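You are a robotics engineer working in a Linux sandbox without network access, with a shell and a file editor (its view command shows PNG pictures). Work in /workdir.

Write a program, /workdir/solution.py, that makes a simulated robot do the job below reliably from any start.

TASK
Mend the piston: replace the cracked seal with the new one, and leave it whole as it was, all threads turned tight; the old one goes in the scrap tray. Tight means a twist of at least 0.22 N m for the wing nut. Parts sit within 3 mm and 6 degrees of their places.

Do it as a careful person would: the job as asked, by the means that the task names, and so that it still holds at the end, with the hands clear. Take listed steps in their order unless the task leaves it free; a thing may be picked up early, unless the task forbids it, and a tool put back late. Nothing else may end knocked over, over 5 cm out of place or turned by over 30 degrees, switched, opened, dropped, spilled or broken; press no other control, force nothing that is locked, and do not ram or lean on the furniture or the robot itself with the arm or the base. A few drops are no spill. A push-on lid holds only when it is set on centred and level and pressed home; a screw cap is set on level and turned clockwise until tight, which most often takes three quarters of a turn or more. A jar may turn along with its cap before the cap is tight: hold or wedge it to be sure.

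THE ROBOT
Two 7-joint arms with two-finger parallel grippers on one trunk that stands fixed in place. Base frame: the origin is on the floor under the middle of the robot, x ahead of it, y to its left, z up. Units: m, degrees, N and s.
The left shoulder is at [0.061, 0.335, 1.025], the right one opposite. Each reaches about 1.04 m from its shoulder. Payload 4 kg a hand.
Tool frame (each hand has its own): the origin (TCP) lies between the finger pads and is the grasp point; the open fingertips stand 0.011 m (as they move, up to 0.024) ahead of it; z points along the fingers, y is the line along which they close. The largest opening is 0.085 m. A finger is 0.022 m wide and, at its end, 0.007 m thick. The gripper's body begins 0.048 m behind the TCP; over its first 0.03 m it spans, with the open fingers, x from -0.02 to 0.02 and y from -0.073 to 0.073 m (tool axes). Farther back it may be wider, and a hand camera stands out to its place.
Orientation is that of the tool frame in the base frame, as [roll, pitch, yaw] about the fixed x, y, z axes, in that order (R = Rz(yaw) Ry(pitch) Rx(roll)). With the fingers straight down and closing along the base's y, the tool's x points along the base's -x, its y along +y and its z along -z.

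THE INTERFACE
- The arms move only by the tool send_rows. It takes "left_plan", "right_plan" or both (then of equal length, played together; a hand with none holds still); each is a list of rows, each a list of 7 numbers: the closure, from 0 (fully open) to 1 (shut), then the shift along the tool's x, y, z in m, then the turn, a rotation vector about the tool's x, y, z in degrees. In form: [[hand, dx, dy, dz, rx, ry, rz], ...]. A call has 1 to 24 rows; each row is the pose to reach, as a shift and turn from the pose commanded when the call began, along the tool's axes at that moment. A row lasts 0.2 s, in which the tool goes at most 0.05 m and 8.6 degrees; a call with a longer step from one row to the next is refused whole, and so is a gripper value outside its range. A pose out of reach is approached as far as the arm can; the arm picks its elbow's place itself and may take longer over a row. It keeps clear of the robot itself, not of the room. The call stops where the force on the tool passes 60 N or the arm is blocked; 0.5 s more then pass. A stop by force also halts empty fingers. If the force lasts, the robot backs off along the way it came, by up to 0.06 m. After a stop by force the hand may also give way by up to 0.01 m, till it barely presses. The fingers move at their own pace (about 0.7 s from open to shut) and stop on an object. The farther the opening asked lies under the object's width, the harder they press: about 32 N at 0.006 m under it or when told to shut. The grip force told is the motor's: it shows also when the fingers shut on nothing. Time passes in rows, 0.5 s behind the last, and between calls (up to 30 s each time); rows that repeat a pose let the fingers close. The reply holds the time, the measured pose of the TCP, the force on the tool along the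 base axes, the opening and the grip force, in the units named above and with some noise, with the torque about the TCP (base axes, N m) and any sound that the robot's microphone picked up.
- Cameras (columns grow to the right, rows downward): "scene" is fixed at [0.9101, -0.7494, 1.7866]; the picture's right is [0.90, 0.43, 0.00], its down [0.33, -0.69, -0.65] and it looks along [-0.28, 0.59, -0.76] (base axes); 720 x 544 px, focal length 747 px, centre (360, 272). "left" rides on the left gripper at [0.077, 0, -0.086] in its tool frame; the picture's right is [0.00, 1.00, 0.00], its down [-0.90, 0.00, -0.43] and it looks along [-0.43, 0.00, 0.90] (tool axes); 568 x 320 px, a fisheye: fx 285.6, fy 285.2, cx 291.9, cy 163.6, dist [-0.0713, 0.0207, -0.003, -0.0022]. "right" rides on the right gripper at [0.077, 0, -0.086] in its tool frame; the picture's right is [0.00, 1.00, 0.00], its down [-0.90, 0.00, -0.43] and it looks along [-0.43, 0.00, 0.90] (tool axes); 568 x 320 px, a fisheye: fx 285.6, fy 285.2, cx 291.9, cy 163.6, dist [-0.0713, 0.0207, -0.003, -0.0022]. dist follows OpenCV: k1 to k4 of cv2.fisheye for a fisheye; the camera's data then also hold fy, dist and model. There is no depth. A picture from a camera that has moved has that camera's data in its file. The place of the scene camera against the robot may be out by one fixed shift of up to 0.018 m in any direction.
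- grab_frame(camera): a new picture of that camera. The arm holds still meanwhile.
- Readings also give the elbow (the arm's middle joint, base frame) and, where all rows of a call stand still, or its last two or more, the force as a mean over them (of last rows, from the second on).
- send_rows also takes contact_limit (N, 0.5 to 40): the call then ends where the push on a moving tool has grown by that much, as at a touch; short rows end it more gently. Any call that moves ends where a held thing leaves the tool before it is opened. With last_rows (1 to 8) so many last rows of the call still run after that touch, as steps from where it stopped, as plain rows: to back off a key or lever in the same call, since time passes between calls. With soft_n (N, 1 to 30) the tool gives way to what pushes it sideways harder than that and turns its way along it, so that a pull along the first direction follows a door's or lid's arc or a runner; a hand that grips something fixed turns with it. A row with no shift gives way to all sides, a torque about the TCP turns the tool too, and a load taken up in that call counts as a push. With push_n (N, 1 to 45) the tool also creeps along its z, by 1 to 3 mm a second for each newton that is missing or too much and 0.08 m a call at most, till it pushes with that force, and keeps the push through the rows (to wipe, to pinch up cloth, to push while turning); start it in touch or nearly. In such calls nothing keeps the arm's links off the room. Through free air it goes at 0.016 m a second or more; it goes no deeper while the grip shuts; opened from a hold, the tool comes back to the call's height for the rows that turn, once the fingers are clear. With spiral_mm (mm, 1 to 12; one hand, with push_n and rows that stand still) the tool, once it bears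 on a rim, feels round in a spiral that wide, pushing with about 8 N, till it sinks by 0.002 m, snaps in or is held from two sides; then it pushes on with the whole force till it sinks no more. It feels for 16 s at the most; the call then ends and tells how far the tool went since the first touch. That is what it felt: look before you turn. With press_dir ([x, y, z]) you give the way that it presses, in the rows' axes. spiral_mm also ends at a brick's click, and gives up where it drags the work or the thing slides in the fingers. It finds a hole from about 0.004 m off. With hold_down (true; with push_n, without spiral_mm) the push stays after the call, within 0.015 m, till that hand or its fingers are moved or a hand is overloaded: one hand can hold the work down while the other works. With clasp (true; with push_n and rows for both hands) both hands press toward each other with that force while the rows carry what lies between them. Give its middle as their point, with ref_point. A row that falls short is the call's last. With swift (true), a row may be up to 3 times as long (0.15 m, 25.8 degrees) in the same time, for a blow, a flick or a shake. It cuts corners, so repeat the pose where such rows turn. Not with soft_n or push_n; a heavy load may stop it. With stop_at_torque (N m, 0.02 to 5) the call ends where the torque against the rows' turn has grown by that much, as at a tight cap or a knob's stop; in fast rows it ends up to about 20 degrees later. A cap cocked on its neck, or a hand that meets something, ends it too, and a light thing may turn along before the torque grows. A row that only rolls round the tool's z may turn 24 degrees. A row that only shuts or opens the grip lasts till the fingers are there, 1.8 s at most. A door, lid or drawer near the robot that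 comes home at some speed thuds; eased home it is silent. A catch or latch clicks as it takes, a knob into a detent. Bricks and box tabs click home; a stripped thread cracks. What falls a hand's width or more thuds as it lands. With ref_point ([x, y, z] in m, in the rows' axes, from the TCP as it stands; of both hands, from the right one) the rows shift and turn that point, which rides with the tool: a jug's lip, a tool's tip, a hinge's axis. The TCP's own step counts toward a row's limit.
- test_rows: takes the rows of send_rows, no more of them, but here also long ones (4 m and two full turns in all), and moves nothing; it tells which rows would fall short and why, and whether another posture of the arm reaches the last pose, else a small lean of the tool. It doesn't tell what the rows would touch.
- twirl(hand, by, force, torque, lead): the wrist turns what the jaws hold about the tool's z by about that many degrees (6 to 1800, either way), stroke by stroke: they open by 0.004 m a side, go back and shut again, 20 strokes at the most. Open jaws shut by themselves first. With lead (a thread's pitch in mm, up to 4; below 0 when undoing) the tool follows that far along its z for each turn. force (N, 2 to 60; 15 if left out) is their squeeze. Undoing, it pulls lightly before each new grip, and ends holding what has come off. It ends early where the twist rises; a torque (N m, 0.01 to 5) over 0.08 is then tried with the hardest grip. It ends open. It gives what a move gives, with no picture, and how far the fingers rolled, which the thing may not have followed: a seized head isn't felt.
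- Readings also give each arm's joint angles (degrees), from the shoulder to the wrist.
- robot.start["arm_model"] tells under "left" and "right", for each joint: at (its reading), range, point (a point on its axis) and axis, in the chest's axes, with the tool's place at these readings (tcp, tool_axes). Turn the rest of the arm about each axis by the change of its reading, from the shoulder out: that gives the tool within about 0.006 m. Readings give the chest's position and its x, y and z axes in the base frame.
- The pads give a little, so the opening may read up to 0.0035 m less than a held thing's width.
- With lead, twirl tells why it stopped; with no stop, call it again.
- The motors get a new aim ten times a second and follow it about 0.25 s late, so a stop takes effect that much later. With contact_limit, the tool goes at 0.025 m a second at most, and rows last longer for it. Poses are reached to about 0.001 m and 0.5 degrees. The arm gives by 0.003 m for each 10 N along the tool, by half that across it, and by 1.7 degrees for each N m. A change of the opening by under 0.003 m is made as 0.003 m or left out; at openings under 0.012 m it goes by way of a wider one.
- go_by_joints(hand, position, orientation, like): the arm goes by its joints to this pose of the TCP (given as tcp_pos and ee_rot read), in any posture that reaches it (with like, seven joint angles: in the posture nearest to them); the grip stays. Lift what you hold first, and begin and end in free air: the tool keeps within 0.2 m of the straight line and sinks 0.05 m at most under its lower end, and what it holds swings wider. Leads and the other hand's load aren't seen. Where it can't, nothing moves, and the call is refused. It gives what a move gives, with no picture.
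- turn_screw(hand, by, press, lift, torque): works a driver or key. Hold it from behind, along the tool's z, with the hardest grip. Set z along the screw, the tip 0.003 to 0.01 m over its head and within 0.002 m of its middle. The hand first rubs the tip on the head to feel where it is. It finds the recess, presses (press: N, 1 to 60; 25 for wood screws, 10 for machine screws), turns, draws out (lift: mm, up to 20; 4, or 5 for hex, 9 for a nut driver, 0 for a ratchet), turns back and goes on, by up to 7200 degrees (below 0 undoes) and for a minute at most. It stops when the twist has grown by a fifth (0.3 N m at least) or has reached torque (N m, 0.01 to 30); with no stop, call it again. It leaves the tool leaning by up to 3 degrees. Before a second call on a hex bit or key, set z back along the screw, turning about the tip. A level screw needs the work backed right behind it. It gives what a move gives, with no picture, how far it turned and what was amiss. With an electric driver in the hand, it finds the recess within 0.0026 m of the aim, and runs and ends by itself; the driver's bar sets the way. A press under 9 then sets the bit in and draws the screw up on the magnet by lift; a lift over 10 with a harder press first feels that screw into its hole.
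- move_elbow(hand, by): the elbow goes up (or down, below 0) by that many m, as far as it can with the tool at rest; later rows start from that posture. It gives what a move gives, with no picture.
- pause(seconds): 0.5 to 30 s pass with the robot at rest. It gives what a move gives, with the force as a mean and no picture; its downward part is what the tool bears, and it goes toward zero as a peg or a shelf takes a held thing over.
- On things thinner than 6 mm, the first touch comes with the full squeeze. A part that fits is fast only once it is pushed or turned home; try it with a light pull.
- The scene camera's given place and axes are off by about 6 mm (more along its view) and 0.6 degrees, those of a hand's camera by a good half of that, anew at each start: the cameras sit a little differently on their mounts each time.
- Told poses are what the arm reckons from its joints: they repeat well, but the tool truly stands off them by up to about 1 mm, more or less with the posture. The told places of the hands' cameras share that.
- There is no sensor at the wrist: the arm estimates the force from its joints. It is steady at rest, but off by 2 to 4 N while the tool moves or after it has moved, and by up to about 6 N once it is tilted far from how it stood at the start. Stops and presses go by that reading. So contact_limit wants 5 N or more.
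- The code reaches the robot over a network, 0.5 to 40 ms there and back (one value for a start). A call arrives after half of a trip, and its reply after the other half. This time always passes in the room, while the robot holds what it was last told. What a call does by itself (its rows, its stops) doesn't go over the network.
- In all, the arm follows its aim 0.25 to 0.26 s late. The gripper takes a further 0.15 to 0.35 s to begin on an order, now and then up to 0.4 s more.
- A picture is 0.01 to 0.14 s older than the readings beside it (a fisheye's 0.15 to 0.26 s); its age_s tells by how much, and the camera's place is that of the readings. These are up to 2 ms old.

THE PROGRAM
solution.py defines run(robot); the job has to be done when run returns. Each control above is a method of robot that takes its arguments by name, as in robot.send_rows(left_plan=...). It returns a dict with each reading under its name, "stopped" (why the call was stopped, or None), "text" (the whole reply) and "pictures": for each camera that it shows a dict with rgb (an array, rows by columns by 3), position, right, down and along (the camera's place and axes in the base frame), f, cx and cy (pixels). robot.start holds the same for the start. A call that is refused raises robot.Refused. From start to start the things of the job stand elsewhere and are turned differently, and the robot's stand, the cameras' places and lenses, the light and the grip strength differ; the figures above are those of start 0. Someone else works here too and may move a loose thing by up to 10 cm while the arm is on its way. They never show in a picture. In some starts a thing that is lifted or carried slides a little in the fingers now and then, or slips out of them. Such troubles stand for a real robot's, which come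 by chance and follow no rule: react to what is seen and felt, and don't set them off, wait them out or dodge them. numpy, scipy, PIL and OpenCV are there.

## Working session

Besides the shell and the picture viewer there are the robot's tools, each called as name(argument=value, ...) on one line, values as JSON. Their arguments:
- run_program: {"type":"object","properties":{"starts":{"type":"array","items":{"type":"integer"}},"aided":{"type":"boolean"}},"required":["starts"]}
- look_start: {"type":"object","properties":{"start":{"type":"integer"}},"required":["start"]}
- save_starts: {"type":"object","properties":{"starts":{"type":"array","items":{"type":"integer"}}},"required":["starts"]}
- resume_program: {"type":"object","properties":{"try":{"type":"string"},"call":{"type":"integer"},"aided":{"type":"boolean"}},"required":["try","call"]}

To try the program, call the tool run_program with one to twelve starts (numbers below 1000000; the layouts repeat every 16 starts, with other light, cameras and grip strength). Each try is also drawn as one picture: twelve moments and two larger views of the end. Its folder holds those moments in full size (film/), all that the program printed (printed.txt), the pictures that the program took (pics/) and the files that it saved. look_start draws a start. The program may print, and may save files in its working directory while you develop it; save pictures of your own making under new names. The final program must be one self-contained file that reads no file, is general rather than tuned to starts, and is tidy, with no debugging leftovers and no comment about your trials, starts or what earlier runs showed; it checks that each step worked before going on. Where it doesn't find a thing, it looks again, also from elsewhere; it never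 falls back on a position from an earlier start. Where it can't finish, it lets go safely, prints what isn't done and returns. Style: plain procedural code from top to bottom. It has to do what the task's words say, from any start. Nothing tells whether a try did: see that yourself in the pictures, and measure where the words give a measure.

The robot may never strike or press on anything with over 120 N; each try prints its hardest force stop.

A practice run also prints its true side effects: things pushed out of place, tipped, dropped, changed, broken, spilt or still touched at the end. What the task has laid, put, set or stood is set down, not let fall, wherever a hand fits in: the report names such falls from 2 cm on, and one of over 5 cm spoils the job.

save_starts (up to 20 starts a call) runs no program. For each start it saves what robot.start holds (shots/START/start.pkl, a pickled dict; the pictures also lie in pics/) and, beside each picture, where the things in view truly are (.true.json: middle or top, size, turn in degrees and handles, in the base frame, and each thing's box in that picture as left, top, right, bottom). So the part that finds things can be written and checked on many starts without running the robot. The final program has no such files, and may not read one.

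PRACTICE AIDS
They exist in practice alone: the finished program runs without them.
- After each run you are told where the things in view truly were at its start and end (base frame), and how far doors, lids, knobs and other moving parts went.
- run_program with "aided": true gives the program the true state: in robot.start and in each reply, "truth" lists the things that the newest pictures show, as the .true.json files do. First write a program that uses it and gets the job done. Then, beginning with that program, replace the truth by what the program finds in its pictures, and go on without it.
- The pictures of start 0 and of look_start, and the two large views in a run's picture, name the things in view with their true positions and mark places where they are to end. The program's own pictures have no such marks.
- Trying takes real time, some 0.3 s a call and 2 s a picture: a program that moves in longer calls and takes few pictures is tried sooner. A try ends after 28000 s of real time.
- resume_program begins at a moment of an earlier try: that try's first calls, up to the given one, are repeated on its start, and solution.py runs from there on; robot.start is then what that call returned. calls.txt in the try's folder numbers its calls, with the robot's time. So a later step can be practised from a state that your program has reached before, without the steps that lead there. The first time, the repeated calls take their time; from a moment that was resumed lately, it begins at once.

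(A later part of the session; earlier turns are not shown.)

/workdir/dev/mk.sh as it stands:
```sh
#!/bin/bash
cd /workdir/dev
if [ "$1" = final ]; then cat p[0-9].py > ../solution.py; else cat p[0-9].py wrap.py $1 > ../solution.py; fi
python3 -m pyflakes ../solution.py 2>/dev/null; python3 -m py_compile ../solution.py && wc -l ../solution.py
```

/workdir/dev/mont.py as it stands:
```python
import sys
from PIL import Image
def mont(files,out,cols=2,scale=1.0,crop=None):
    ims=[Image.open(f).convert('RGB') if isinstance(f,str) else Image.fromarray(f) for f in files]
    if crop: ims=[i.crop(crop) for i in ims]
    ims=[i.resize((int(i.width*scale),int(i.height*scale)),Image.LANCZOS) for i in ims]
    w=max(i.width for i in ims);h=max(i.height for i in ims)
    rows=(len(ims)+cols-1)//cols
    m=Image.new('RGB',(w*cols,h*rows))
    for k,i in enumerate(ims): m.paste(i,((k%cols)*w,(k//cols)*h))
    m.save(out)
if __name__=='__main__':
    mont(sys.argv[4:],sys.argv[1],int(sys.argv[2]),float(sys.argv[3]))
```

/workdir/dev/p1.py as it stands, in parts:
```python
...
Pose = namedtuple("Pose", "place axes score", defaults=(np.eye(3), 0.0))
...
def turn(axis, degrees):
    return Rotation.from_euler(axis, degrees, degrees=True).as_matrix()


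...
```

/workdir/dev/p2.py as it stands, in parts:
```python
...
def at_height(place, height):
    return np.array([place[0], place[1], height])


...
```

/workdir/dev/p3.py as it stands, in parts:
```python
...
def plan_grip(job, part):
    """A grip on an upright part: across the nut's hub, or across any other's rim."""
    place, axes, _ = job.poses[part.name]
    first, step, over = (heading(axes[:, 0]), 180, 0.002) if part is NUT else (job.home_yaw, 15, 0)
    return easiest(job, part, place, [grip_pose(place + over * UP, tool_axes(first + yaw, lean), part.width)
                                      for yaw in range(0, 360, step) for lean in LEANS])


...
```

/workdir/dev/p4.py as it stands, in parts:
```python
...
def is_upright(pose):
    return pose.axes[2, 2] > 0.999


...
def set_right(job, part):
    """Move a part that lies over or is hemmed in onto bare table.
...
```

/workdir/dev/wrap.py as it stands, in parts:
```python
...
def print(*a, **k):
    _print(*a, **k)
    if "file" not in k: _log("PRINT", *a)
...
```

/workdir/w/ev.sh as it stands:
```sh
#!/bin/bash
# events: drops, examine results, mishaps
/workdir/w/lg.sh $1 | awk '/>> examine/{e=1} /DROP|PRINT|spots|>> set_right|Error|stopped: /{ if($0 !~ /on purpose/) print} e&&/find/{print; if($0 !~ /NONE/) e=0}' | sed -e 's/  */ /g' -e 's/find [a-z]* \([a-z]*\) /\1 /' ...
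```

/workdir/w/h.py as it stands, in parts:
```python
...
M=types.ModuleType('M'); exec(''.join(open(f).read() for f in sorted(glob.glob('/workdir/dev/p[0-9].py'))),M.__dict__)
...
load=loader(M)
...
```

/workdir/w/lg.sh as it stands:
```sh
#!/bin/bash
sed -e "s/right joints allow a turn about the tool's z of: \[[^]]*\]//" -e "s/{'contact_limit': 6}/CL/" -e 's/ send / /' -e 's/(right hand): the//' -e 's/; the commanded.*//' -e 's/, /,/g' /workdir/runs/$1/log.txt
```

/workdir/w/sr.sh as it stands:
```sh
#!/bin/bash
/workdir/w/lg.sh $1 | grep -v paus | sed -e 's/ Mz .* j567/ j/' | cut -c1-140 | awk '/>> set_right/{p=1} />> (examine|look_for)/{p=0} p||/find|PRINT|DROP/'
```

resume_program(try="025_start54", call=407, aided=true)

```text
start 54: the program ran to its end; ended at 1103 s after 231 calls; force stops 0; side effects: none; picture: runs/026_start54/film.png
truly, at the start (base frame, m): new seal middle [0.624, -0.163, 0.729], turned -145.0 degrees; backing plate middle [0.677, -0.075, 0.825], turned -43.0 degrees; spacer sleeve middle [0.677, -0.075, 0.835], turned -43.0 degrees; wing nut middle [0.677, -0.075, 0.852], turned -43.0 degrees; cracked seal middle [0.677, -0.075, 0.811], turned -43.0 degrees; scrap top [0.503, 0.047, 0.724], turned -43.0 degrees; scrap tray middle [0.503, 0.047, 0.731], turned -43.0 degrees; piston body middle [0.677, -0.075, 0.791], turned -43.0 degrees
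truly, at the end (base frame, m): new seal middle [0.677, -0.075, 0.811], turned -145.0 degrees; backing plate middle [0.677, -0.076, 0.825], turned 160.0 degrees; spacer sleeve middle [0.677, -0.075, 0.835], turned -43.0 degrees; wing nut middle [0.677, -0.075, 0.86], turned 57.0 degrees; cracked seal middle [0.501, 0.05, 0.733], turned -60.0 degrees; scrap top [0.502, 0.047, 0.724], turned -43.0 degrees; piston body middle [0.677, -0.075, 0.791], turned -43.0 degrees
Mishap: the wing nut has slipped out of the fingers.
True
calls 231 clock 1102.9 real 1040
```

```bash
cd /workdir/w; ./ev.sh 026_start54 | head -30; ./sr.sh 026_start54 | head -70
```

```text
 31 706.9 spots [[593.0,13.0,731.9]]
 45 727.1 nut [589.7,13.7,743.5] err [-0.5,-0.4,0.0] tilt 179 yaw 140 true (140.0,180) score 0.35 14.9s
 45 727.1 >> set_right wing nut
 73 794.1 nut [728.9,-187.1,747.8] err [1.0,-0.5,4.3] tilt 177 yaw 85 true (-92.0,179) score 0.27 10.3s
 73 794.1 >> set_right wing nut
101 853.0 nut [715.4,-186.7,729.0] err [-0.4,-0.3,0.1] tilt 94 yaw 103 true (-77.0,96) score 0.39 14.5s
101 853.0 >> set_right wing nut
108 879.6 PRINT Mishap: the wing nut has slipped out of the fingers.
140 917.9 spots [[753.0,-191.0,731.9]]
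155 943.2 nut [751.0,-178.3,728.5] err [0.2,0.8,-0.9] tilt 97 yaw 37 true (-142.0,96) score 0.37 20.7s
155 943.2 >> set_right wing nut
182 1005.5 nut [748.4,-184.3,729.2] err [-0.0,-0.2,-0.1] tilt 96 yaw -87 true (93.0,96) score 0.38 10.1s
182 1005.5 >> set_right wing nut
211 1066.3 nut [726.8,-191.6,720.6] err [-0.2,-0.6,0.1] tilt 0 yaw -166 true (14.0,0) score 0.53 6.0s
230 1096.0 PRINT True
 45  727.1    find wing nut [589.7,13.7,743.5] err [-0.5,-0.4,0.0] tilt 179 yaw 140 true (140.0,180) score 0.35 14.9s
 45  727.1 >> set_right wing nut
 46  743.5  [589.9,13.7,799.6] [-179.9,-0.2,139.5] w 0.0309 F [1.6,-0.1,1.4] j [30.1,66.8,90.0]
 47  746.9 CL [589.5,14.0,744.4] [179.8,0.1,139.5] w 0.0309 F [-1.2,1.0,0.8] j [33.3,60.8,87.8]
 48  748.0  [589.5,14.1,744.5] [179.7,0.2,139.5] w 0.0177 F [-1.2,1.0,0.8] j [33.3,60.8,87.8]
 49  749.3  [589.4,13.5,756.8] [179.7,0.1,139.5] w 0.0177 F [-0.1,2.3,-1.4] j [32.9,61.9,88.0]
 50  751.5  [588.9,14.2,912.3] [179.8,0.1,139.6] w 0.0177 F [0.7,1.4,-0.6] j [28.2,80.0,92.2]
 50  751.5 >> lay_down
 51  756.2  [689.6,-130.3,910.8] [-179.8,0.2,-28.0] w 0.0177 F [-0.6,2.5,0.3] j [0.1,82.8,-45.5]
 52  758.7  [726.7,-184.9,912.3] [179.9,0.2,-92.2] w 0.0177 F [-0.2,1.6,0.0] j [-9.4,89.2,-101.5]
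 53  760.4  [726.6,-185.8,775.0] [179.8,-0.2,-92.6] w 0.0177 F [0.1,0.8,-0.5] j [-7.8,70.7,-101.5]
 54  763.0 CL [727.4,-185.7,744.5] [179.9,0.1,-92.2] w 0.0177 F [0.5,0.6,2.0] j [-8.2,67.7,-100.8] stopped in row 11  force on the tool chan
 55  764.3  [727.4,-185.7,744.5] [179.9,0.1,-92.2] w 0.0299 F [0.4,0.4,1.9] j [-8.1,67.7,-100.8]
 56  765.5  [726.8,-185.8,799.1] [179.9,0.1,-92.2] w 0.0299 F [0.3,0.8,1.1] j [-8.0,73.2,-101.0]
 73  794.1    find wing nut [728.9,-187.1,747.8] err [1.0,-0.5,4.3] tilt 177 yaw 85 true (-92.0,179) score 0.27 10.3s
 73  794.1 >> set_right wing nut
 74  806.3  [726.4,-185.6,911.8] [179.9,0.1,-51.0] w 0.0745 F [-0.3,1.1,-0.7] j [-3.8,88.8,-61.9]
 75  808.0  [729.2,-186.1,911.4] [-179.8,0.2,-5.2] w 0.0544 F [0.0,1.1,1.5] j [1.5,89.7,-17.6]
 76  809.3  [729.9,-186.7,801.9] [179.7,-0.3,-5.1] w 0.0544 F [-0.5,1.2,1.1] j [1.9,73.4,-18.0]
 77  812.7 CL [729.0,-186.3,745.3] [-179.8,0.0,-5.1] w 0.0544 F [1.8,1.9,2.1] j [1.6,67.5,-17.7]
 78  814.3  [729.0,-186.2,745.5] [-179.8,-0.1,-5.1] w 0.0415 F [1.5,1.6,2.2] j [1.6,67.5,-17.7]
 79  815.6  [728.6,-186.4,757.6] [-179.8,-0.1,-5.1] w 0.0415 F [0.7,0.6,-0.5] j [1.6,68.6,-17.7]
 80  817.9  [729.1,-186.5,911.9] [-179.8,0.0,-5.1] w 0.0415 F [-0.7,0.9,0.3] j [1.2,89.1,-17.4]
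 80  817.9 >> lay_down
 81  820.8  [719.0,-186.9,911.7] [-179.9,-63.9,14.6] w 0.0415 F [-1.4,1.5,2.8] j [6.2,-42.2,-3.4]
 82  822.5  [719.6,-188.7,770.0] [-179.9,-63.9,15.0] w 0.0415 F [-2.2,2.3,2.5] j [5.9,-59.6,-1.8]
 83  825.1 CL [719.6,-187.4,739.5] [180.0,-64.1,15.2] w 0.0415 F [-1.3,3.0,4.8] j [5.3,-62.4,-1.4] stopped in row 10  force on the tool chan
 84  826.3  [719.5,-187.4,739.4] [180.0,-64.1,15.2] w 0.053 F [-1.3,3.0,4.2] j [5.4,-62.4,-1.4]
 85  827.4  [719.2,-187.4,794.5] [180.0,-64.0,15.1] w 0.053 F [-1.8,3.1,3.1] j [5.7,-57.5,-1.6]
101  853.0    find wing nut [715.4,-186.7,729.0] err [-0.4,-0.3,0.1] tilt 94 yaw 103 true (-77.0,96) score 0.39 14.5s
101  853.0 >> set_right wing nut
102  869.3  [726.4,-184.0,911.3] [180.0,0.4,-50.3] w 0.0745 F [-1.7,0.9,-0.6] j [18.5,90.0,-68.1]
103  870.6  [728.3,-183.3,912.4] [179.9,0.0,-78.2] w 0.0371 F [0.4,1.5,-0.3] j [14.8,90.2,-94.7]
104  872.1  [730.0,-185.5,799.9] [179.9,0.0,-78.3] w 0.0371 F [0.1,2.5,0.1] j [16.7,74.9,-96.8]
105  875.4 CL [729.0,-183.5,743.8] [-179.7,0.0,-78.2] w 0.0371 F [0.6,1.2,0.4] j [16.8,68.0,-97.5]
106  876.6  [728.8,-183.3,744.8] [-179.8,0.0,-78.3] w 0.0211 F [-0.1,1.4,1.8] j [16.8,68.2,-97.5]
107  878.0  [728.9,-183.6,756.8] [-179.7,0.0,-78.3] w 0.0211 F [0.1,0.9,-1.1] j [18.2,69.4,-98.0]
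108  879.6  [728.4,-182.3,848.7] [-179.7,0.0,-78.2] w 0.0 F [0.0,1.0,-0.3] j [16.3,79.7,-96.6] stopped in row 5  held thing left the tool
108  879.6 PRINT Mishap: the wing nut has slipped out of the fingers.
109  880.9  [728.2,-182.7,912.0] [-179.7,0.0,-78.2] w 0.0 F [0.7,1.1,0.5] j [15.4,89.1,-95.2]
109  880.9 >> pick_up wing nut
155  943.2    find wing nut [751.0,-178.3,728.5] err [0.2,0.8,-0.9] tilt 97 yaw 37 true (-142.0,96) score 0.37 20.7s
155  943.2 >> set_right wing nut
156  965.6  [726.3,-195.1,912.1] [-173.2,-18.8,-8.1] w 0.0745 F [0.0,2.9,-0.2] j [6.4,46.0,-22.5]
157  967.4  [758.7,-189.8,911.7] [-180.0,-7.8,38.8] w 0.0384 F [-1.2,1.4,-0.1] j [12.1,79.7,24.3]
158  968.9  [759.2,-190.2,800.1] [179.8,-8.1,38.8] w 0.0384 F [-1.5,1.5,1.1] j [12.7,64.0,23.5]
159  972.2 CL [759.1,-189.5,745.7] [179.8,-8.1,38.8] w 0.0384 F [0.7,1.0,1.9] j [13.0,58.4,23.3]
160  973.5  [759.1,-189.3,745.9] [179.8,-8.1,39.3] w 0.0204 F [0.7,0.9,2.1] j [13.0,58.5,23.9]
161  974.8  [758.8,-189.5,758.0] [179.8,-8.1,39.3] w 0.0204 F [0.8,1.3,-0.1] j [12.9,59.6,23.9]
162  977.0  [759.4,-189.1,912.1] [179.8,-8.1,39.3] w 0.0204 F [0.0,1.4,1.0] j [11.1,79.1,25.1]
162  977.0 >> lay_down
163  980.9  [728.0,-187.2,912.3] [179.5,-8.1,-91.8] w 0.0204 F [1.4,0.1,0.2] j [0.6,96.5,-105.0]
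164  982.6  [739.2,-185.2,776.0] [179.8,-8.0,-91.7] w 0.0204 F [-0.2,0.9,-0.7] j [2.6,79.5,-107.0]
165  985.2 CL [738.4,-185.0,746.1] [179.7,-8.0,-91.7] w 0.0204 F [0.7,1.8,1.5] j [2.4,76.5,-107.3] stopped in row 11  force on the tool chan
166  986.4  [738.4,-185.1,746.1] [179.7,-8.0,-91.7] w 0.032 F [0.9,1.9,1.0] j [2.4,76.5,-107.3]
167  987.5  [738.1,-184.5,800.9] [179.7,-7.9,-91.7] w 0.032 F [0.3,0.7,-0.1] j [2.2,82.1,-106.7]
182 1005.5    find wing nut [748.4,-184.3,729.2] err [-0.0,-0.2,-0.1] tilt 96 yaw -87 true (93.0,96) score 0.38 10.1s
182 1005.5 >> set_right wing nut
183 1017.3  [727.1,-185.8,911.9] [179.9,0.1,-15.8] w 0.0734 F [-1.7,2.0,-0.8] j [6.4,89.1,-29.8]
184 1022.0  [732.8,-185.2,912.2] [175.9,5.1,146.2] w 0.0537 F [-0.7,2.0,-0.3] j [30.7,77.8,121.4]
185 1023.6  [733.7,-185.7,911.6] [179.7,8.0,-175.8] w 0.0537 F [-1.1,1.8,0.9] j [37.6,76.6,155.8]
186 1024.9  [734.6,-185.5,798.8] [-179.8,8.1,-175.3] w 0.0537 F [-0.4,2.7,0.0] j [40.7,63.2,151.9]
187 1028.2 CL [733.7,-185.8,744.5] [-179.8,8.1,-175.3] w 0.0537 F [0.3,1.4,2.1] j [42.3,57.8,150.4]
188 1029.9  [733.9,-185.7,745.0] [-179.8,8.2,-175.3] w 0.0415 F [0.3,1.4,2.4] j [42.3,57.8,150.4]
189 1031.2  [734.4,-185.7,757.0] [-179.8,8.2,-175.3] w 0.0415 F [0.9,1.6,-0.7] j [41.9,58.9,150.8]
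190 1033.3  [734.3,-185.4,912.1] [-179.8,8.1,-175.3] w 0.0415 F [0.0,2.2,-0.8] j [36.8,76.5,156.5]
190 1033.3 >> lay_down
191 1037.0  [726.9,-201.0,911.3] [179.8,-64.1,90.0] w 0.0415 F [-0.3,4.7,-0.2] j [-11.2,77.2,99.3]
192 1038.5  [726.9,-200.0,773.3] [179.6,-64.3,90.1] w 0.0415 F [-2.7,5.0,2.5] j [-9.3,73.9,108.5]
193 1041.2 CL [727.0,-200.4,741.4] [-179.0,-64.1,89.5] w 0.0415 F [-3.4,3.5,2.8] j [-8.9,76.3,109.8] stopped in row 10  force on the tool ch
```

```bash
cd /workdir/dev; echo "025_start57,347,backing plate,put_on_stud" > res.txt
```

```text
(no output)
```

resume_program(try="025_start57", call=360, aided=true)

```text
start 57: the program ran to its end; ended at 1056 s after 282 calls; force stops 0; side effects: none; picture: runs/027_start57/film.png
truly, at the start (base frame, m): new seal middle [0.768, -0.324, 0.729], turned 156.0 degrees; backing plate middle [0.712, -0.11, 0.825], turned -43.0 degrees; spacer sleeve middle [0.712, -0.11, 0.835], turned -43.0 degrees; wing nut middle [0.712, -0.11, 0.852], turned -43.0 degrees; cracked seal middle [0.712, -0.11, 0.811], turned -43.0 degrees; scrap top [0.538, 0.011, 0.724], turned -43.0 degrees; scrap tray middle [0.538, 0.011, 0.731], turned -43.0 degrees; piston body middle [0.712, -0.11, 0.791], turned -43.0 degrees
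truly, at the end (base frame, m): new seal middle [0.713, -0.111, 0.811], turned 156.0 degrees; backing plate middle [0.775, -0.14, 0.728], turned 3.0 degrees; spacer sleeve middle [0.591, -0.121, 0.726], turned -43.0 degrees; wing nut middle [0.642, -0.191, 0.732], turned -28.0 degrees; cracked seal middle [0.539, 0.013, 0.733], turned 20.0 degrees; scrap top [0.538, 0.011, 0.724], turned -43.0 degrees; piston body middle [0.712, -0.111, 0.791], turned -43.0 degrees; scrap tray middle [0.538, 0.011, 0.731], turned -43.0 degrees
Mishap: the hand can't get at the backing plate.
Mishap: the hand can't get at the backing plate.
Mishap: the hand can't get at the backing plate.
Mishap: the hand can't get at the backing plate.
Mishap: the hand can't get at the backing plate.
Mishap: the hand can't get at the backing plate.
False
calls 282 clock 1056.4 real 950
```

```bash
cd /workdir/w; cat h.py | head -60; python3 - <<'E'
import pickle,numpy as np
s=pickle.load(open('/workdir/shots/0/start.pkl','rb'))
m=s['arm_model']['right']
print(type(m)); print(m)
E
```

```text
import sys; sys.path.insert(0,'/workdir/dev')
import pickle, numpy as np, json, time, types, glob, os, cv2
M=types.ModuleType('M'); exec(''.join(open(f).read() for f in sorted(glob.glob('/workdir/dev/p[0-9].py'))),M.__dict__)
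from ld import *
from mont import mont
load=loader(M)
np.set_printoptions(precision=3,suppress=True,linewidth=200)
DS=['013_start21','013_start30','013_start24','013_start25']+[f'012_start{s}' for s in (17,18,19,20,23,27)]
def survey(d):
    f=f'/workdir/w/mount_{d}.pkl'
    if not os.path.exists(f):
        pickle.dump(M.calibrate_camera([load(f'/workdir/runs/{d}/s{k}.pkl') for k in range(5)])[0],open(f,'wb'))
    m=pickle.load(open(f,'rb'))
    V=[load(f'/workdir/runs/{d}/s{k}.pkl',m) for k in range(5)]
    T={}
    for v in V: T.update(v.truth)
    return V,T,m
def lv(f):
    r=pickle.load(open(f,'rb')); return load(f,r['mount'])
def runviews(d): return sorted(glob.glob(f'/workdir/runs/{d}/v*.pkl'))
def survey2(d):
    fs=runviews(d); m=pickle.load(open(fs[5],'rb'))['mount'] if len(fs)>5 else M.calibrate_camera([load(f) for f in fs[:5]])[0]
    V=[load(f,m) for f in fs[:5]]; T={}
    for v in V: T.update(v.truth)
    return V,T,m
<class 'dict'>
{'at': [-45.45, 17.55, -80.07, 88.4, 17.19, 88.37, 145.35], 'range': [[-175.0, 175.0], [-126.0, 126.0], [-175.0, 175.0], [2.0, 145.0], [-175.0, 175.0], [-117.0, 117.0], [-175.0, 175.0]], 'point': [[0.06, -0.33, -0.1284], [0.0562, -0.3338, 0.0], [0.0961, -0.3835, 0.2006], [0.1372, -0.4236, 0.4031], [0.3053, -0.3003, 0.3997], [0.3924, -0.24, 0.397], [0.3926, -0.2393, 0.2295]], 'axis': [[0.0, 0.0, 1.0], [0.7126, 0.7015, 0.0], [-0.2116, 0.2149, -0.9534], [-0.536, 0.7902, 0.2971], [-0.8229, -0.5677, 0.0253], [-0.5678, 0.8232, 0.0018], [-0.0015, -0.0032, 1.0]], 'slides': [False, False, False, False, False, False, False], 'tcp': [0.3928, -0.2389, 0.0875], 'tool_axes': [[-1.0, 0.001, -0.0015], [0.001, 1.0, 0.0032], [0.0015, 0.0032, -1.0]]}
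```

```bash
cd /workdir/w; cat > cov.py <<'E'
from h import *
import sys
from types import SimpleNamespace as NS
def getjob(folder,call):
    d=pickle.load(open(glob.glob(f"/workdir/runs/{folder}/job{call:03d}_*.pkl")[0],"rb"))
    job=NS(**d); job.poses={k:p and M.Pose(*p) for k,p in job.poses.items()}; job.tray=M.Pose(*job.tray); job.held=None
    return job
class Got(Exception): pass
def take(job,part,*a,**k): raise Got()
M.take=take
def can(job,part,place,axes):
    job.poses[part.name]=M.Pose(place,axes)
    if M.is_upright(job.poses[part.name]) and M.plan_grip(job,part): return 'o'
    try: M.set_right(job,part)
    except Got: return 's'
    except M.Trouble: return 'X'
if __name__=='__main__':
    job=getjob(sys.argv[1],int(sys.argv[2])); part=getattr(M,sys.argv[3])
    if len(sys.argv)>4: M.REACH=float(sys.argv[4])
    B=M.turn('z',-43)
    for yb in np.arange(0.15,-0.151,-0.015):
        s=''
        for xb in np.arange(-0.15,0.151,0.01):
            r=part.width/2
            if np.hypot(max(abs(xb)-0.041,0),max(abs(yb)-0.031,0))<r: s+='  '; continue
            p=M.at_height(job.piston,job.table)+B@np.array([xb,yb,0])
            s+=can(job,part,p,M.turn('z',xb*3000+yb*7000))+' '
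        print(f'{yb:6.3f}',s)
E
(time python3 cov.py 025_start57 347 PLATE) > c1.txt 2>&1 & python3 cov.py 025_start57 347 NUT > c2.txt 2>&1 &  python3 cov.py 025_start57 347 SLEEVE > c3.txt 2>&1 & python3 cov.py 025_start57 347 PLATE 0.730 > c4.txt 2>&1 & wait; cat c1.txt c2.txt c3.txt c4.txt; nproc
```

```text
 0.150 X X X X X X X X X X X X X X X X X X X X X X X X X X X X X X X 
 0.135 X X X X X X X X X X X X X X X X X X X X X X X X X X X X X X X 
 0.120 o X X X X X X X X X X X X X X X X X X X X X X X X X X X X X X 
 0.105 X X X X X X X X X X X X X X X X X X X X X X X X X X o o o o o 
 0.090 o o o o o o o o o X o o X X X X X X o o o o o o o o o o o o o 
 0.075 o o o o o o o o o o o X X X o X X X X X o o o o o o o o o o o 
 0.060 o o o o o o o o o o o X X X X X X X X X X X o o o o o o o o o 
 0.045 o o o o o o o o o                           X o o o o o o o o 
 0.030 o o o o o o o o o                           o o o o o o o o o 
 0.015 o o o o o o o o o                           X o o o o o o o o 
 0.000 o o o o o o o o o                           X o o o o o o o o 
-0.015 o o o o o o o o o                           o o o o o o o o o 
-0.030 o o o o o o o o o                           o o o o o o o o o 
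-0.045 o o o o o o o o o                           o o o o o o o o o 
-0.060 o o o o o o o o o o o o o o o o o o o o o o o o o o o o o o o 
-0.075 o o o o o o o o o o o o o o o o o o o o o o o o o o o o o o o 
-0.090 o o o o o o o o o o o o o o o o o o o o o o o o o o o o o o o 
-0.105 o o o o o o o o o o o o o o o o o o o o o o o o o o o o o o o 
-0.120 o o o o o o o o o o o o o o o o o o o o o o o o o o o o o o o 
-0.135 o o o o o o o o o o o o o o o o o o o o o o o o o o o o o o o 
-0.150 o o o o o o o o o o o o o o o o o o o o o o o o o o o o o o o 

real	0m26.496s
user	0m14.874s
sys	0m0.056s
 0.150 X X X X X X X X X X X X X X X X X X X X X X X X X X X X X X X 
 0.135 X X X X X X X X X X X X X X X X X X X X X X X X X X X X X X X 
 0.120 s X X X X X X X X X X X X X X X X X X X X X X X X X X X X X X 
 0.105 X X X X X X X X X X X X X X X X X X X X X X X X s s s s o s s 
 0.090 s s o s s s s s o X X X X X X X X s X X X X s s s o o s s s o 
 0.075 o o s o o o o o s o s o s X X X o X X s s o s s o s s o o o s 
 0.060 o o o o o o o o s o s X X X X X X X X X X s s s s o o o s s o 
 0.045 o s o o o o o o o o s X X X X X X X X X X X X o s o s s o o o 
 0.030 s o o o o o o o o s s                   X X X s s s o o o s s 
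 0.015 s o s o o o o s s s o                   X X X s s o o s s o o 
 0.000 o s o o o o o o o s s                   X X s o o s o o o o s 
-0.015 s s s o o o o o s s s                   X X o s o s o o s o o 
-0.030 o s o o o o o o o o o                   o s s o o o o o o o o 
-0.045 s s s s o o o o o o o s s s s o s s s s s o o s s s o o o s o 
-0.060 o s o o o s o o s s o o o o o s s o o o o o s o s o o s o o o 
-0.075 s o o o s o s s s o s o o o o o o o o o o o o s X s s s s o o 
-0.090 o s o o o o s s s s o o o o o o o o o o s o o s s o o s o o o 
-0.105 o o o o o s s s s s s o o o o o o o o o o o o s s s s s s o o 
-0.120 o o o o o s o o o o o o o o o o o o o o o o s s s s o o o o o 
-0.135 o o o o o o o o o o o o o o o o o o o o o o o o o o o o o o o 
-0.150 o o o o o o o o o o o o o o o o o o o o o o o o o o o o o o o 
 0.150 X X X X X X X X X X X X X X X X X X X X X X X X X X X X X X X 
 0.135 X X X X X X X X X X X X X X X X X X X X X X X X X X X X X X X 
 0.120 X X X X X X X X X X X X X X X X X X X X X X X X X X X X X X X 
 0.105 X X X X X X X X X X X X X X X X X X X X X X X X X X X s s o o 
 0.090 o o o o o o o o X X X X X X X X X s o o o o o o o o o o o o o 
 0.075 o o o o o o o o o o o o o X o s X X X X o o o o o o o o o o o 
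 0.060 o o o o o o o o o o o X X X X X X X X X X s o o o o o o o o o 
 0.045 o o o o o o o o o o o X X X X X X X X X X o o o o o o o o o o 
 0.030 o o o o o o o o o o                       X o o o o o o o o o 
 0.015 o o o o o o o o o o                       X o o o o o o o o o 
 0.000 o o o o o o o o o o                       X o o o o o o o o o 
-0.015 o o o o o o o o o o                       o o o o o o o o o o 
-0.030 o o o o o o o o o o                       o o o o o o o o o o 
-0.045 o o o o o o o o o o o o o o o o o o o o o o o o o o o o o o o 
-0.060 o o o o o o o o o o o o o o o o o o o o o o o o o o o o o o o 
-0.075 o o o o o o o o o o o o o o o o o o o o o o o o X o o o o o o 
-0.090 o o o o o o o o o o o o o o o X X o o o o o o o o o o o o o o 
-0.105 o o o o o o o o o o o o o o s X X X o o o o o o o o o o o o o 
-0.120 o o o o o o o o o o o o o o o s X o o o o o o o o o o o o o o 
-0.135 o o o o o o o o o o o o o o o o o o o o o o o o o o o o o o o 
-0.150 o o o o o o o o o o o o o o o o o o o o o o o o o o o o o o o 
 0.150 X X X X X X X X X X X X X X X X X X X X X X X X X X X X X X X 
 0.135 X X X X X X X X X X X X X X X X X X X X X X X X X X X X X X X 
 0.120 o X X X X X X X X X X X X X X X X X X X X X X X X X X X X X X 
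 0.105 X X X X X X X X X X X X X X X X X X X X X X X X X X o o o o o 
 0.090 o o o o o o o o o X o o X X X X X X o o o o o o o o o o o o o 
 0.075 o o o o o o o o o o o X X X o X X X X X o o o o o o o o o o o 
 0.060 o o o o o o o o o o o X X X X X X X X X o X o o o o o o o o o 
 0.045 o o o o o o o o o                           o o o o o o o o o 
 0.030 o o o o o o o o o                           o o o o o o o o o 
 0.015 o o o o o o o o o                           X o o o o o o o o 
 0.000 o o o o o o o o o                           s o o o o o o o o 
-0.015 o o o o o o o o o                           o o o o o o o o o 
-0.030 o o o o o o o o o                           o o o o o o o o o 
-0.045 o o o o o o o o o                           o o o o o o o o o 
-0.060 o o o o o o o o o o o o o o o o o o o o o o o o o o o o o o o 
-0.075 o o o o o o o o o o o o o o o o o o o o o o o o o o o o o o o 
-0.090 o o o o o o o o o o o o o o o o o o o o o o o o o o o o o o o 
-0.105 o o o o o o o o o o o o o o o o o o o o o o o o o o o o o o o 
-0.120 o o o o o o o o o o o o o o o o o o o o o o o o o o o o o o o 
-0.135 o o o o o o o o o o o o o o o o o o o o o o o o o o o o o o o 
-0.150 o o o o o o o o o o o o o o o o o o o o o o o o o o o o o o o 
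2
```

```bash
cd /workdir/dev; ./mk.sh
```

```text
1312 ../solution.py
```

run_program(starts=[61,62,63,64,65,66,67,68,69,70,71,72], aided=true)

```text
start 61: the program ran to its end; ended at 546 s after 284 calls; force stops 0; side effects: none; picture: runs/028_start61/film.png
truly, at the start (base frame, m): new seal middle [0.775, -0.186, 0.729], turned 59.0 degrees; backing plate middle [0.677, -0.075, 0.825], turned -43.0 degrees; spacer sleeve middle [0.677, -0.075, 0.835], turned -43.0 degrees; wing nut middle [0.677, -0.075, 0.852], turned -43.0 degrees; cracked seal middle [0.677, -0.075, 0.811], turned -43.0 degrees; scrap top [0.503, 0.047, 0.724], turned -43.0 degrees; scrap tray middle [0.503, 0.047, 0.731], turned -43.0 degrees; piston body middle [0.677, -0.075, 0.791], turned -43.0 degrees
truly, at the end (base frame, m): new seal middle [0.678, -0.075, 0.811], turned 53.0 degrees; backing plate middle [0.677, -0.075, 0.824], turned -69.0 degrees; spacer sleeve middle [0.677, -0.075, 0.835], turned -52.0 degrees; wing nut middle [0.677, -0.075, 0.852], turned 136.0 degrees; cracked seal middle [0.501, 0.046, 0.733], turned -27.0 degrees; scrap top [0.503, 0.047, 0.724], turned -43.0 degrees; piston body middle [0.677, -0.075, 0.791], turned -45.0 degrees
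The piston has its new seal, and the cracked one lies in the scrap tray.
calls 284 clock 545.8 real 1143

start 62: the program ran to its end; ended at 661 s after 348 calls; force stops 0; side effects: none; picture: runs/028_start62/film.png
truly, at the start (base frame, m): new seal middle [0.617, -0.004, 0.729], turned 28.0 degrees; backing plate middle [0.677, -0.075, 0.825], turned -43.0 degrees; spacer sleeve middle [0.677, -0.075, 0.835], turned -43.0 degrees; wing nut middle [0.677, -0.075, 0.852], turned -43.0 degrees; cracked seal middle [0.677, -0.075, 0.811], turned -43.0 degrees; scrap top [0.503, 0.047, 0.724], turned -43.0 degrees; scrap tray middle [0.503, 0.047, 0.731], turned -43.0 degrees; piston body middle [0.677, -0.075, 0.791], turned -43.0 degrees; piston leaflet middle [0.832, 0.014, 0.853], turned -49.0 degrees
truly, at the end (base frame, m): new seal middle [0.677, -0.076, 0.811], turned 22.0 degrees; backing plate middle [0.677, -0.075, 0.824], turned -50.0 degrees; spacer sleeve middle [0.677, -0.075, 0.835], turned -50.0 degrees; wing nut middle [0.677, -0.075, 0.852], turned -44.0 degrees; cracked seal middle [0.502, 0.048, 0.733], turned -42.0 degrees; scrap top [0.503, 0.047, 0.724], turned -43.0 degrees; piston body middle [0.677, -0.075, 0.791], turned -45.0 degrees
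The piston has its new seal, and the cracked one lies in the scrap tray.
calls 348 clock 660.8 real 1262

start 63: the program ran to its end; ended at 553 s after 284 calls; force stops 0; side effects: none; picture: runs/028_start63/film.png
truly, at the start (base frame, m): new seal middle [0.762, -0.251, 0.729], turned -55.0 degrees; backing plate middle [0.677, -0.075, 0.825], turned -43.0 degrees; spacer sleeve middle [0.677, -0.075, 0.835], turned -43.0 degrees; wing nut middle [0.677, -0.075, 0.852], turned -43.0 degrees; cracked seal middle [0.677, -0.075, 0.811], turned -43.0 degrees; scrap top [0.503, 0.047, 0.724], turned -43.0 degrees; piston body middle [0.677, -0.075, 0.791], turned -43.0 degrees; scrap tray middle [0.503, 0.047, 0.731], turned -43.0 degrees
truly, at the end (base frame, m): new seal middle [0.677, -0.075, 0.811], turned -60.0 degrees; backing plate middle [0.676, -0.075, 0.824], turned -72.0 degrees; spacer sleeve middle [0.676, -0.075, 0.835], turned -49.0 degrees; wing nut middle [0.677, -0.075, 0.852], turned 137.0 degrees; cracked seal middle [0.505, 0.046, 0.733], turned -27.0 degrees; scrap top [0.503, 0.047, 0.724], turned -43.0 degrees; piston body middle [0.677, -0.075, 0.791], turned -45.0 degrees
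The piston has its new seal, and the cracked one lies in the scrap tray.
calls 284 clock 552.9 real 1203

start 64: the program ran to its end; ended at 693 s after 392 calls; force stops 0; side effects: none; picture: runs/028_start64/film.png
truly, at the start (base frame, m): new seal middle [0.826, -0.158, 0.729], turned 62.0 degrees; backing plate middle [0.677, -0.075, 0.825], turned -43.0 degrees; spacer sleeve middle [0.677, -0.075, 0.835], turned -43.0 degrees; wing nut middle [0.677, -0.075, 0.852], turned -43.0 degrees; cracked seal middle [0.677, -0.075, 0.811], turned -43.0 degrees; scrap top [0.503, 0.047, 0.724], turned -43.0 degrees; piston body middle [0.677, -0.075, 0.791], turned -43.0 degrees; scrap tray middle [0.503, 0.047, 0.731], turned -43.0 degrees
truly, at the end (base frame, m): new seal middle [0.677, -0.075, 0.811], turned 56.0 degrees; backing plate middle [0.677, -0.074, 0.824], turned -44.0 degrees; spacer sleeve middle [0.676, -0.075, 0.835], turned -26.0 degrees; wing nut middle [0.677, -0.075, 0.852], turned -44.0 degrees; cracked seal middle [0.502, 0.05, 0.733], turned -58.0 degrees; scrap top [0.503, 0.047, 0.724], turned -43.0 degrees; piston body middle [0.677, -0.075, 0.791], turned -45.0 degrees
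Mishap: the spacer sleeve has slipped out of the fingers.
Mishap: the backing plate has slipped out of the fingers.
The piston has its new seal, and the cracked one lies in the scrap tray.
calls 392 clock 692.9 real 1374

start 65: the program ran to its end; ended at 979 s after 569 calls; force stops 0; side effects: none; picture: runs/028_start65/film.png
truly, at the start (base frame, m): new seal middle [0.89, -0.235, 0.729], turned -134.0 degrees; backing plate middle [0.677, -0.075, 0.825], turned -43.0 degrees; spacer sleeve middle [0.677, -0.075, 0.835], turned -43.0 degrees; wing nut middle [0.677, -0.075, 0.852], turned -43.0 degrees; cracked seal middle [0.677, -0.075, 0.811], turned -43.0 degrees; scrap top [0.503, 0.047, 0.724], turned -43.0 degrees; scrap tray middle [0.503, 0.047, 0.731], turned -43.0 degrees; piston body middle [0.677, -0.075, 0.791], turned -43.0 degrees; piston leaflet middle [0.769, 0.054, 0.853], turned -47.0 degrees
truly, at the end (base frame, m): new seal middle [0.677, -0.075, 0.811], turned -139.0 degrees; backing plate middle [0.677, -0.076, 0.824], turned -68.0 degrees; spacer sleeve middle [0.676, -0.076, 0.835], turned -55.0 degrees; wing nut middle [0.677, -0.075, 0.852], turned 137.0 degrees; cracked seal middle [0.504, 0.051, 0.733], turned 3.0 degrees; scrap top [0.503, 0.047, 0.724], turned -43.0 degrees; piston body middle [0.677, -0.075, 0.791], turned -45.0 degrees
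Mishap: the backing plate has slipped out of the fingers.
Mishap: the backing plate has slipped out of the fingers.
Mishap: the backing plate has slipped out of the fingers.
Mishap: the fingers did not get hold of the backing plate.
Mishap: the backing plate has slipped out of the fingers.
The piston has its new seal, and the cracked one lies in the scrap tray.
calls 569 clock 978.8 real 1803

start 66: the program ran to its end; ended at 544 s after 280 calls; force stops 0; side effects: none; picture: runs/028_start66/film.png
truly, at the start (base frame, m): new seal middle [0.599, -0.112, 0.729], turned -37.0 degrees; backing plate middle [0.712, -0.11, 0.825], turned -43.0 degrees; spacer sleeve middle [0.712, -0.11, 0.835], turned -43.0 degrees; wing nut middle [0.712, -0.11, 0.852], turned -43.0 degrees; cracked seal middle [0.712, -0.11, 0.811], turned -43.0 degrees; scrap top [0.538, 0.011, 0.724], turned -43.0 degrees; scrap tray middle [0.538, 0.011, 0.731], turned -43.0 degrees; piston body middle [0.712, -0.11, 0.791], turned -43.0 degrees
truly, at the end (base frame, m): new seal middle [0.712, -0.111, 0.811], turned -42.0 degrees; backing plate middle [0.713, -0.111, 0.824], turned -65.0 degrees; spacer sleeve middle [0.712, -0.11, 0.835], turned -48.0 degrees; wing nut middle [0.712, -0.11, 0.852], turned -43.0 degrees; cracked seal middle [0.539, 0.013, 0.733], turned -28.0 degrees; scrap top [0.538, 0.011, 0.724], turned -43.0 degrees; piston body middle [0.712, -0.11, 0.791], turned -45.0 degrees; scrap tray middle [0.538, 0.011, 0.731], turned -43.0 degrees
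The piston has its new seal, and the cracked one lies in the scrap tray.
calls 280 clock 544.1 real 1087

start 67: the program ran to its end; ended at 533 s after 286 calls; force stops 0; side effects: none; picture: runs/028_start67/film.png
truly, at the start (base frame, m): new seal middle [0.575, -0.126, 0.729], turned -156.0 degrees; backing plate middle [0.677, -0.075, 0.825], turned -43.0 degrees; spacer sleeve middle [0.677, -0.075, 0.835], turned -43.0 degrees; wing nut middle [0.677, -0.075, 0.852], turned -43.0 degrees; cracked seal middle [0.677, -0.075, 0.811], turned -43.0 degrees; scrap top [0.503, 0.047, 0.724], turned -43.0 degrees; scrap tray middle [0.503, 0.047, 0.731], turned -43.0 degrees; piston body middle [0.677, -0.075, 0.791], turned -43.0 degrees; piston leaflet middle [0.76, 0.103, 0.853], turned -45.0 degrees
truly, at the end (base frame, m): new seal middle [0.677, -0.076, 0.811], turned -161.0 degrees; backing plate middle [0.677, -0.075, 0.824], turned -96.0 degrees; spacer sleeve middle [0.677, -0.074, 0.835], turned -51.0 degrees; wing nut middle [0.677, -0.075, 0.852], turned -41.0 degrees; cracked seal middle [0.499, 0.047, 0.733], turned 3.0 degrees; scrap top [0.503, 0.047, 0.724], turned -43.0 degrees; piston body middle [0.677, -0.075, 0.791], turned -45.0 degrees
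The piston has its new seal, and the cracked one lies in the scrap tray.
calls 286 clock 533.4 real 1159

start 68: the program ran to its end; ended at 526 s after 279 calls; force stops 0; side effects: none; picture: runs/028_start68/film.png
truly, at the start (base frame, m): new seal middle [0.706, -0.218, 0.729], turned 72.0 degrees; backing plate middle [0.677, -0.075, 0.825], turned -43.0 degrees; spacer sleeve middle [0.677, -0.075, 0.835], turned -43.0 degrees; wing nut middle [0.677, -0.075, 0.852], turned -43.0 degrees; cracked seal middle [0.677, -0.075, 0.811], turned -43.0 degrees; scrap top [0.503, 0.047, 0.724], turned -43.0 degrees; scrap tray middle [0.503, 0.047, 0.731], turned -43.0 degrees; piston body middle [0.677, -0.075, 0.791], turned -43.0 degrees
truly, at the end (base frame, m): new seal middle [0.677, -0.074, 0.811], turned 68.0 degrees; backing plate middle [0.677, -0.075, 0.824], turned -79.0 degrees; spacer sleeve middle [0.676, -0.075, 0.835], turned -49.0 degrees; wing nut middle [0.677, -0.075, 0.852], turned 135.0 degrees; cracked seal middle [0.503, 0.049, 0.733], turned -103.0 degrees; scrap top [0.503, 0.047, 0.724], turned -43.0 degrees; piston body middle [0.677, -0.075, 0.791], turned -45.0 degrees
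The piston has its new seal, and the cracked one lies in the scrap tray.
calls 279 clock 525.5 real 1097

start 69: the program ran to its end; ended at 664 s after 341 calls; force stops 0; side effects: none; picture: runs/028_start69/film.png
truly, at the start (base frame, m): new seal middle [0.886, -0.248, 0.729], turned -75.0 degrees; backing plate middle [0.712, -0.11, 0.825], turned -43.0 degrees; spacer sleeve middle [0.712, -0.11, 0.835], turned -43.0 degrees; wing nut middle [0.712, -0.11, 0.852], turned -43.0 degrees; cracked seal middle [0.712, -0.11, 0.811], turned -43.0 degrees; scrap top [0.538, 0.011, 0.724], turned -43.0 degrees; scrap tray middle [0.538, 0.011, 0.731], turned -43.0 degrees; piston leaflet middle [0.784, 0.063, 0.853], turned -36.0 degrees; piston body middle [0.712, -0.11, 0.791], turned -43.0 degrees
truly, at the end (base frame, m): new seal middle [0.713, -0.111, 0.811], turned -79.0 degrees; backing plate middle [0.712, -0.11, 0.824], turned -50.0 degrees; spacer sleeve middle [0.712, -0.11, 0.835], turned -50.0 degrees; wing nut middle [0.712, -0.11, 0.852], turned 135.0 degrees; cracked seal middle [0.541, 0.012, 0.733], turned -43.0 degrees; scrap top [0.538, 0.011, 0.724], turned -43.0 degrees; piston body middle [0.712, -0.11, 0.791], turned -45.0 degrees; scrap tray middle [0.538, 0.011, 0.731], turned -43.0 degrees
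The piston has its new seal, and the cracked one lies in the scrap tray.
calls 341 clock 664.1 real 1399

start 70: the program ran to its end; ended at 697 s after 398 calls; force stops 0; side effects: none; picture: runs/028_start70/film.png
truly, at the start (base frame, m): new seal middle [0.624, -0.163, 0.729], turned -145.0 degrees; backing plate middle [0.677, -0.075, 0.825], turned -43.0 degrees; spacer sleeve middle [0.677, -0.075, 0.835], turned -43.0 degrees; wing nut middle [0.677, -0.075, 0.852], turned -43.0 degrees; cracked seal middle [0.677, -0.075, 0.811], turned -43.0 degrees; scrap top [0.503, 0.047, 0.724], turned -43.0 degrees; scrap tray middle [0.503, 0.047, 0.731], turned -43.0 degrees; piston body middle [0.677, -0.075, 0.791], turned -43.0 degrees
truly, at the end (base frame, m): new seal middle [0.677, -0.075, 0.811], turned -151.0 degrees; backing plate middle [0.677, -0.076, 0.824], turned 157.0 degrees; spacer sleeve middle [0.677, -0.076, 0.835], turned -48.0 degrees; wing nut middle [0.677, -0.075, 0.852], turned 138.0 degrees; cracked seal middle [0.503, 0.051, 0.733], turned -53.0 degrees; scrap top [0.503, 0.047, 0.724], turned -43.0 degrees; piston body middle [0.677, -0.075, 0.791], turned -45.0 degrees
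Mishap: the backing plate has slipped out of the fingers.
Mishap: the spacer sleeve has slipped out of the fingers.
The piston has its new seal, and the cracked one lies in the scrap tray.
calls 398 clock 696.5 real 1371

start 71: the program ran to its end; ended at 537 s after 285 calls; force stops 0; side effects: none; picture: runs/028_start71/film.png
truly, at the start (base frame, m): new seal middle [0.74, -0.23, 0.729], turned 65.0 degrees; backing plate middle [0.677, -0.075, 0.825], turned -43.0 degrees; spacer sleeve middle [0.677, -0.075, 0.835], turned -43.0 degrees; wing nut middle [0.677, -0.075, 0.852], turned -43.0 degrees; cracked seal middle [0.677, -0.075, 0.811], turned -43.0 degrees; scrap top [0.503, 0.047, 0.724], turned -43.0 degrees; scrap tray middle [0.503, 0.047, 0.731], turned -43.0 degrees; piston body middle [0.677, -0.075, 0.791], turned -43.0 degrees
truly, at the end (base frame, m): new seal middle [0.677, -0.076, 0.811], turned 58.0 degrees; backing plate middle [0.677, -0.075, 0.824], turned -66.0 degrees; spacer sleeve middle [0.677, -0.076, 0.835], turned -53.0 degrees; wing nut middle [0.677, -0.075, 0.852], turned 135.0 degrees; cracked seal middle [0.504, 0.047, 0.733], turned -27.0 degrees; scrap top [0.503, 0.047, 0.724], turned -43.0 degrees; piston body middle [0.677, -0.075, 0.791], turned -45.0 degrees
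The piston has its new seal, and the cracked one lies in the scrap tray.
calls 285 clock 536.5 real 1131

start 72: the program ran to its end; ended at 525 s after 276 calls; force stops 0; side effects: none; picture: runs/028_start72/film.png
truly, at the start (base frame, m): new seal middle [0.842, -0.289, 0.729], turned -153.0 degrees; backing plate middle [0.677, -0.075, 0.825], turned -43.0 degrees; spacer sleeve middle [0.677, -0.075, 0.835], turned -43.0 degrees; wing nut middle [0.677, -0.075, 0.852], turned -43.0 degrees; cracked seal middle [0.677, -0.075, 0.811], turned -43.0 degrees; scrap top [0.503, 0.047, 0.724], turned -43.0 degrees; scrap tray middle [0.503, 0.047, 0.731], turned -43.0 degrees; piston body middle [0.677, -0.075, 0.791], turned -43.0 degrees; piston leaflet middle [0.813, 0.08, 0.853], turned -41.0 degrees
truly, at the end (base frame, m): new seal middle [0.677, -0.075, 0.811], turned -157.0 degrees; backing plate middle [0.677, -0.076, 0.824], turned -51.0 degrees; spacer sleeve middle [0.677, -0.076, 0.835], turned -51.0 degrees; wing nut middle [0.677, -0.075, 0.852], turned -44.0 degrees; cracked seal middle [0.504, 0.048, 0.733], turned -45.0 degrees; scrap top [0.503, 0.047, 0.724], turned -43.0 degrees; piston body middle [0.677, -0.075, 0.791], turned -45.0 degrees
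The piston has its new seal, and the cracked one lies in the scrap tray.
calls 276 clock 525.0 real 1084
```

```bash
cd /workdir/w; for s in 61 62 63 64 65 66 67 68 69 70 71 72; do echo -n "$s: "; ./lg.sh 028_start$s | awk '/>> tighten/{p=1; printf "|"} p&&/Mz/&&/ w 0.01/{for(i=1;i<=NF;i++) if($i=="Mz") printf " %s",$(i+1)} /nut height/{if(p) print " h",$NF}' | rev | cut -c1-110 | rev; done; for s in 62 64 65 69 70; do echo == $s; ./ev.sh 028_start$s; done
```

```text
61: 62: 63: 64: 65: 66: 67: 68: 69: 70: 71: 72: == 62
204 358.9 sleeve NONE true [647.0,-272.0,720.0] (-42.0,0) 15.3s
236 410.1 spots [[644.9,-269.7,732.9]]
251 435.0 sleeve [647.5,-270.4,720.5] err [0.5,1.6,0.5] tilt 0 yaw -12 true (-42.0,0) score 0.68 15.7s
347 657.9 PRINT The piston has its new seal,and the cracked one lies in the scrap tray.
== 64
 99 211.3 PRINT Mishap: the spacer sleeve has slipped out of the fingers.
130 237.8 spots [[688.8,-142.6,732.3]]
145 262.0 sleeve [694.6,-140.7,721.0] err [-0.4,0.3,1.0] tilt 0 yaw -12 true (-18.0,180) score 0.42 13.0s
174 314.5 PRINT Mishap: the backing plate has slipped out of the fingers.
206 354.7 spots []
221 374.6 plate [675.9,-75.0,819.5] err [-1.1,1.0,-0.9] tilt 0 yaw -1 true (-41.0,0) score 0.59 2.6s
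391 690.0 PRINT The piston has its new seal,and the cracked one lies in the scrap tray.
== 65
119 226.6 PRINT Mishap: the backing plate has slipped out of the fingers.
152 254.6 spots [[648.8,-230.8,732.2]]
167 279.2 plate [647.3,-232.0,719.4] err [0.3,-0.0,-1.0] tilt 0 yaw -4 true (-47.0,0) score 0.66 15.9s
174 304.2 PRINT Mishap: the backing plate has slipped out of the fingers.
207 341.2 spots [[648.8,-230.8,732.2]]
222 366.1 plate [647.2,-231.2,719.3] err [0.2,-0.2,-1.0] tilt 0 yaw -8 true (-47.0,0) score 0.68 16.1s
229 392.2 PRINT Mishap: the backing plate has slipped out of the fingers.
262 432.4 spots [[640.8,-230.8,732.2]]
277 457.0 plate [647.2,-231.2,719.5] err [0.2,0.8,-0.8] tilt 0 yaw 8 true (-47.0,0) score 0.7 22.4s
342 569.4 PRINT Mishap: the fingers did not get hold of the backing plate.
374 601.1 spots [[732.8,-278.8,732.1]]
389 625.2 plate [741.3,-277.7,720.4] err [0.3,0.3,0.0] tilt 0 yaw 5 true (-50.0,0) score 0.63 15.6s
397 652.6 PRINT Mishap: the backing plate has slipped out of the fingers.
430 686.0 spots [[732.8,-274.8,732.1],[800.8,-294.8,732.1]]
445 710.1 plate [741.1,-276.0,719.7] err [0.1,1.0,-0.7] tilt 0 yaw 2 true (-60.0,0) score 0.67 14.4s
568 976.0 PRINT The piston has its new seal,and the cracked one lies in the scrap tray.
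== 69
202 351.7 sleeve NONE true [775.0,-210.0,720.0] (-42.0,0) 16.1s
234 403.4 spots [[771.6,-210.2,732.1]]
249 428.5 sleeve [773.1,-208.6,718.9] err [-1.9,1.4,-1.1] tilt 0 yaw -14 true (-42.0,0) score 0.69 17.6s
340 661.5 PRINT The piston has its new seal,and the cracked one lies in the scrap tray.
== 70
116 225.0 PRINT Mishap: the backing plate has slipped out of the fingers.
148 252.6 spots [[589.0,5.2,732.7]]
163 275.1 plate [593.4,15.7,720.4] err [0.4,0.7,0.0] tilt 0 yaw -8 true (122.0,180) score 0.63 12.8s
249 404.0 PRINT Mishap: the spacer sleeve has slipped out of the fingers.
281 437.9 spots [[561.0,-90.8,732.7],[501.0,13.2,732.7]]
296 461.1 sleeve [563.7,-87.7,720.4] err [0.7,0.3,0.4] tilt 0 yaw -11 true (-39.0,0) score 0.61 15.1s
397 692.5 PRINT The piston has its new seal,and the cracked one lies in the scrap tray.bash: rev: command not found
bash: rev: command not found
bash: rev: command not found
bash: rev: command not found
bash: rev: command not found
bash: rev: command not found
bash: rev: command not found
bash: rev: command not found
bash: rev: command not found
bash: rev: command not found
bash: rev: command not found
bash: rev: command not found
bash: rev: command not found
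bash: rev: command not found
bash: rev: command not found
bash: rev: command not found
bash: rev: command not found
bash: rev: command not found
bash: rev: command not found
bash: rev: command not found
bash: rev: command not found
bash: rev: command not found
bash: rev: command not found
bash: rev: command not found
```

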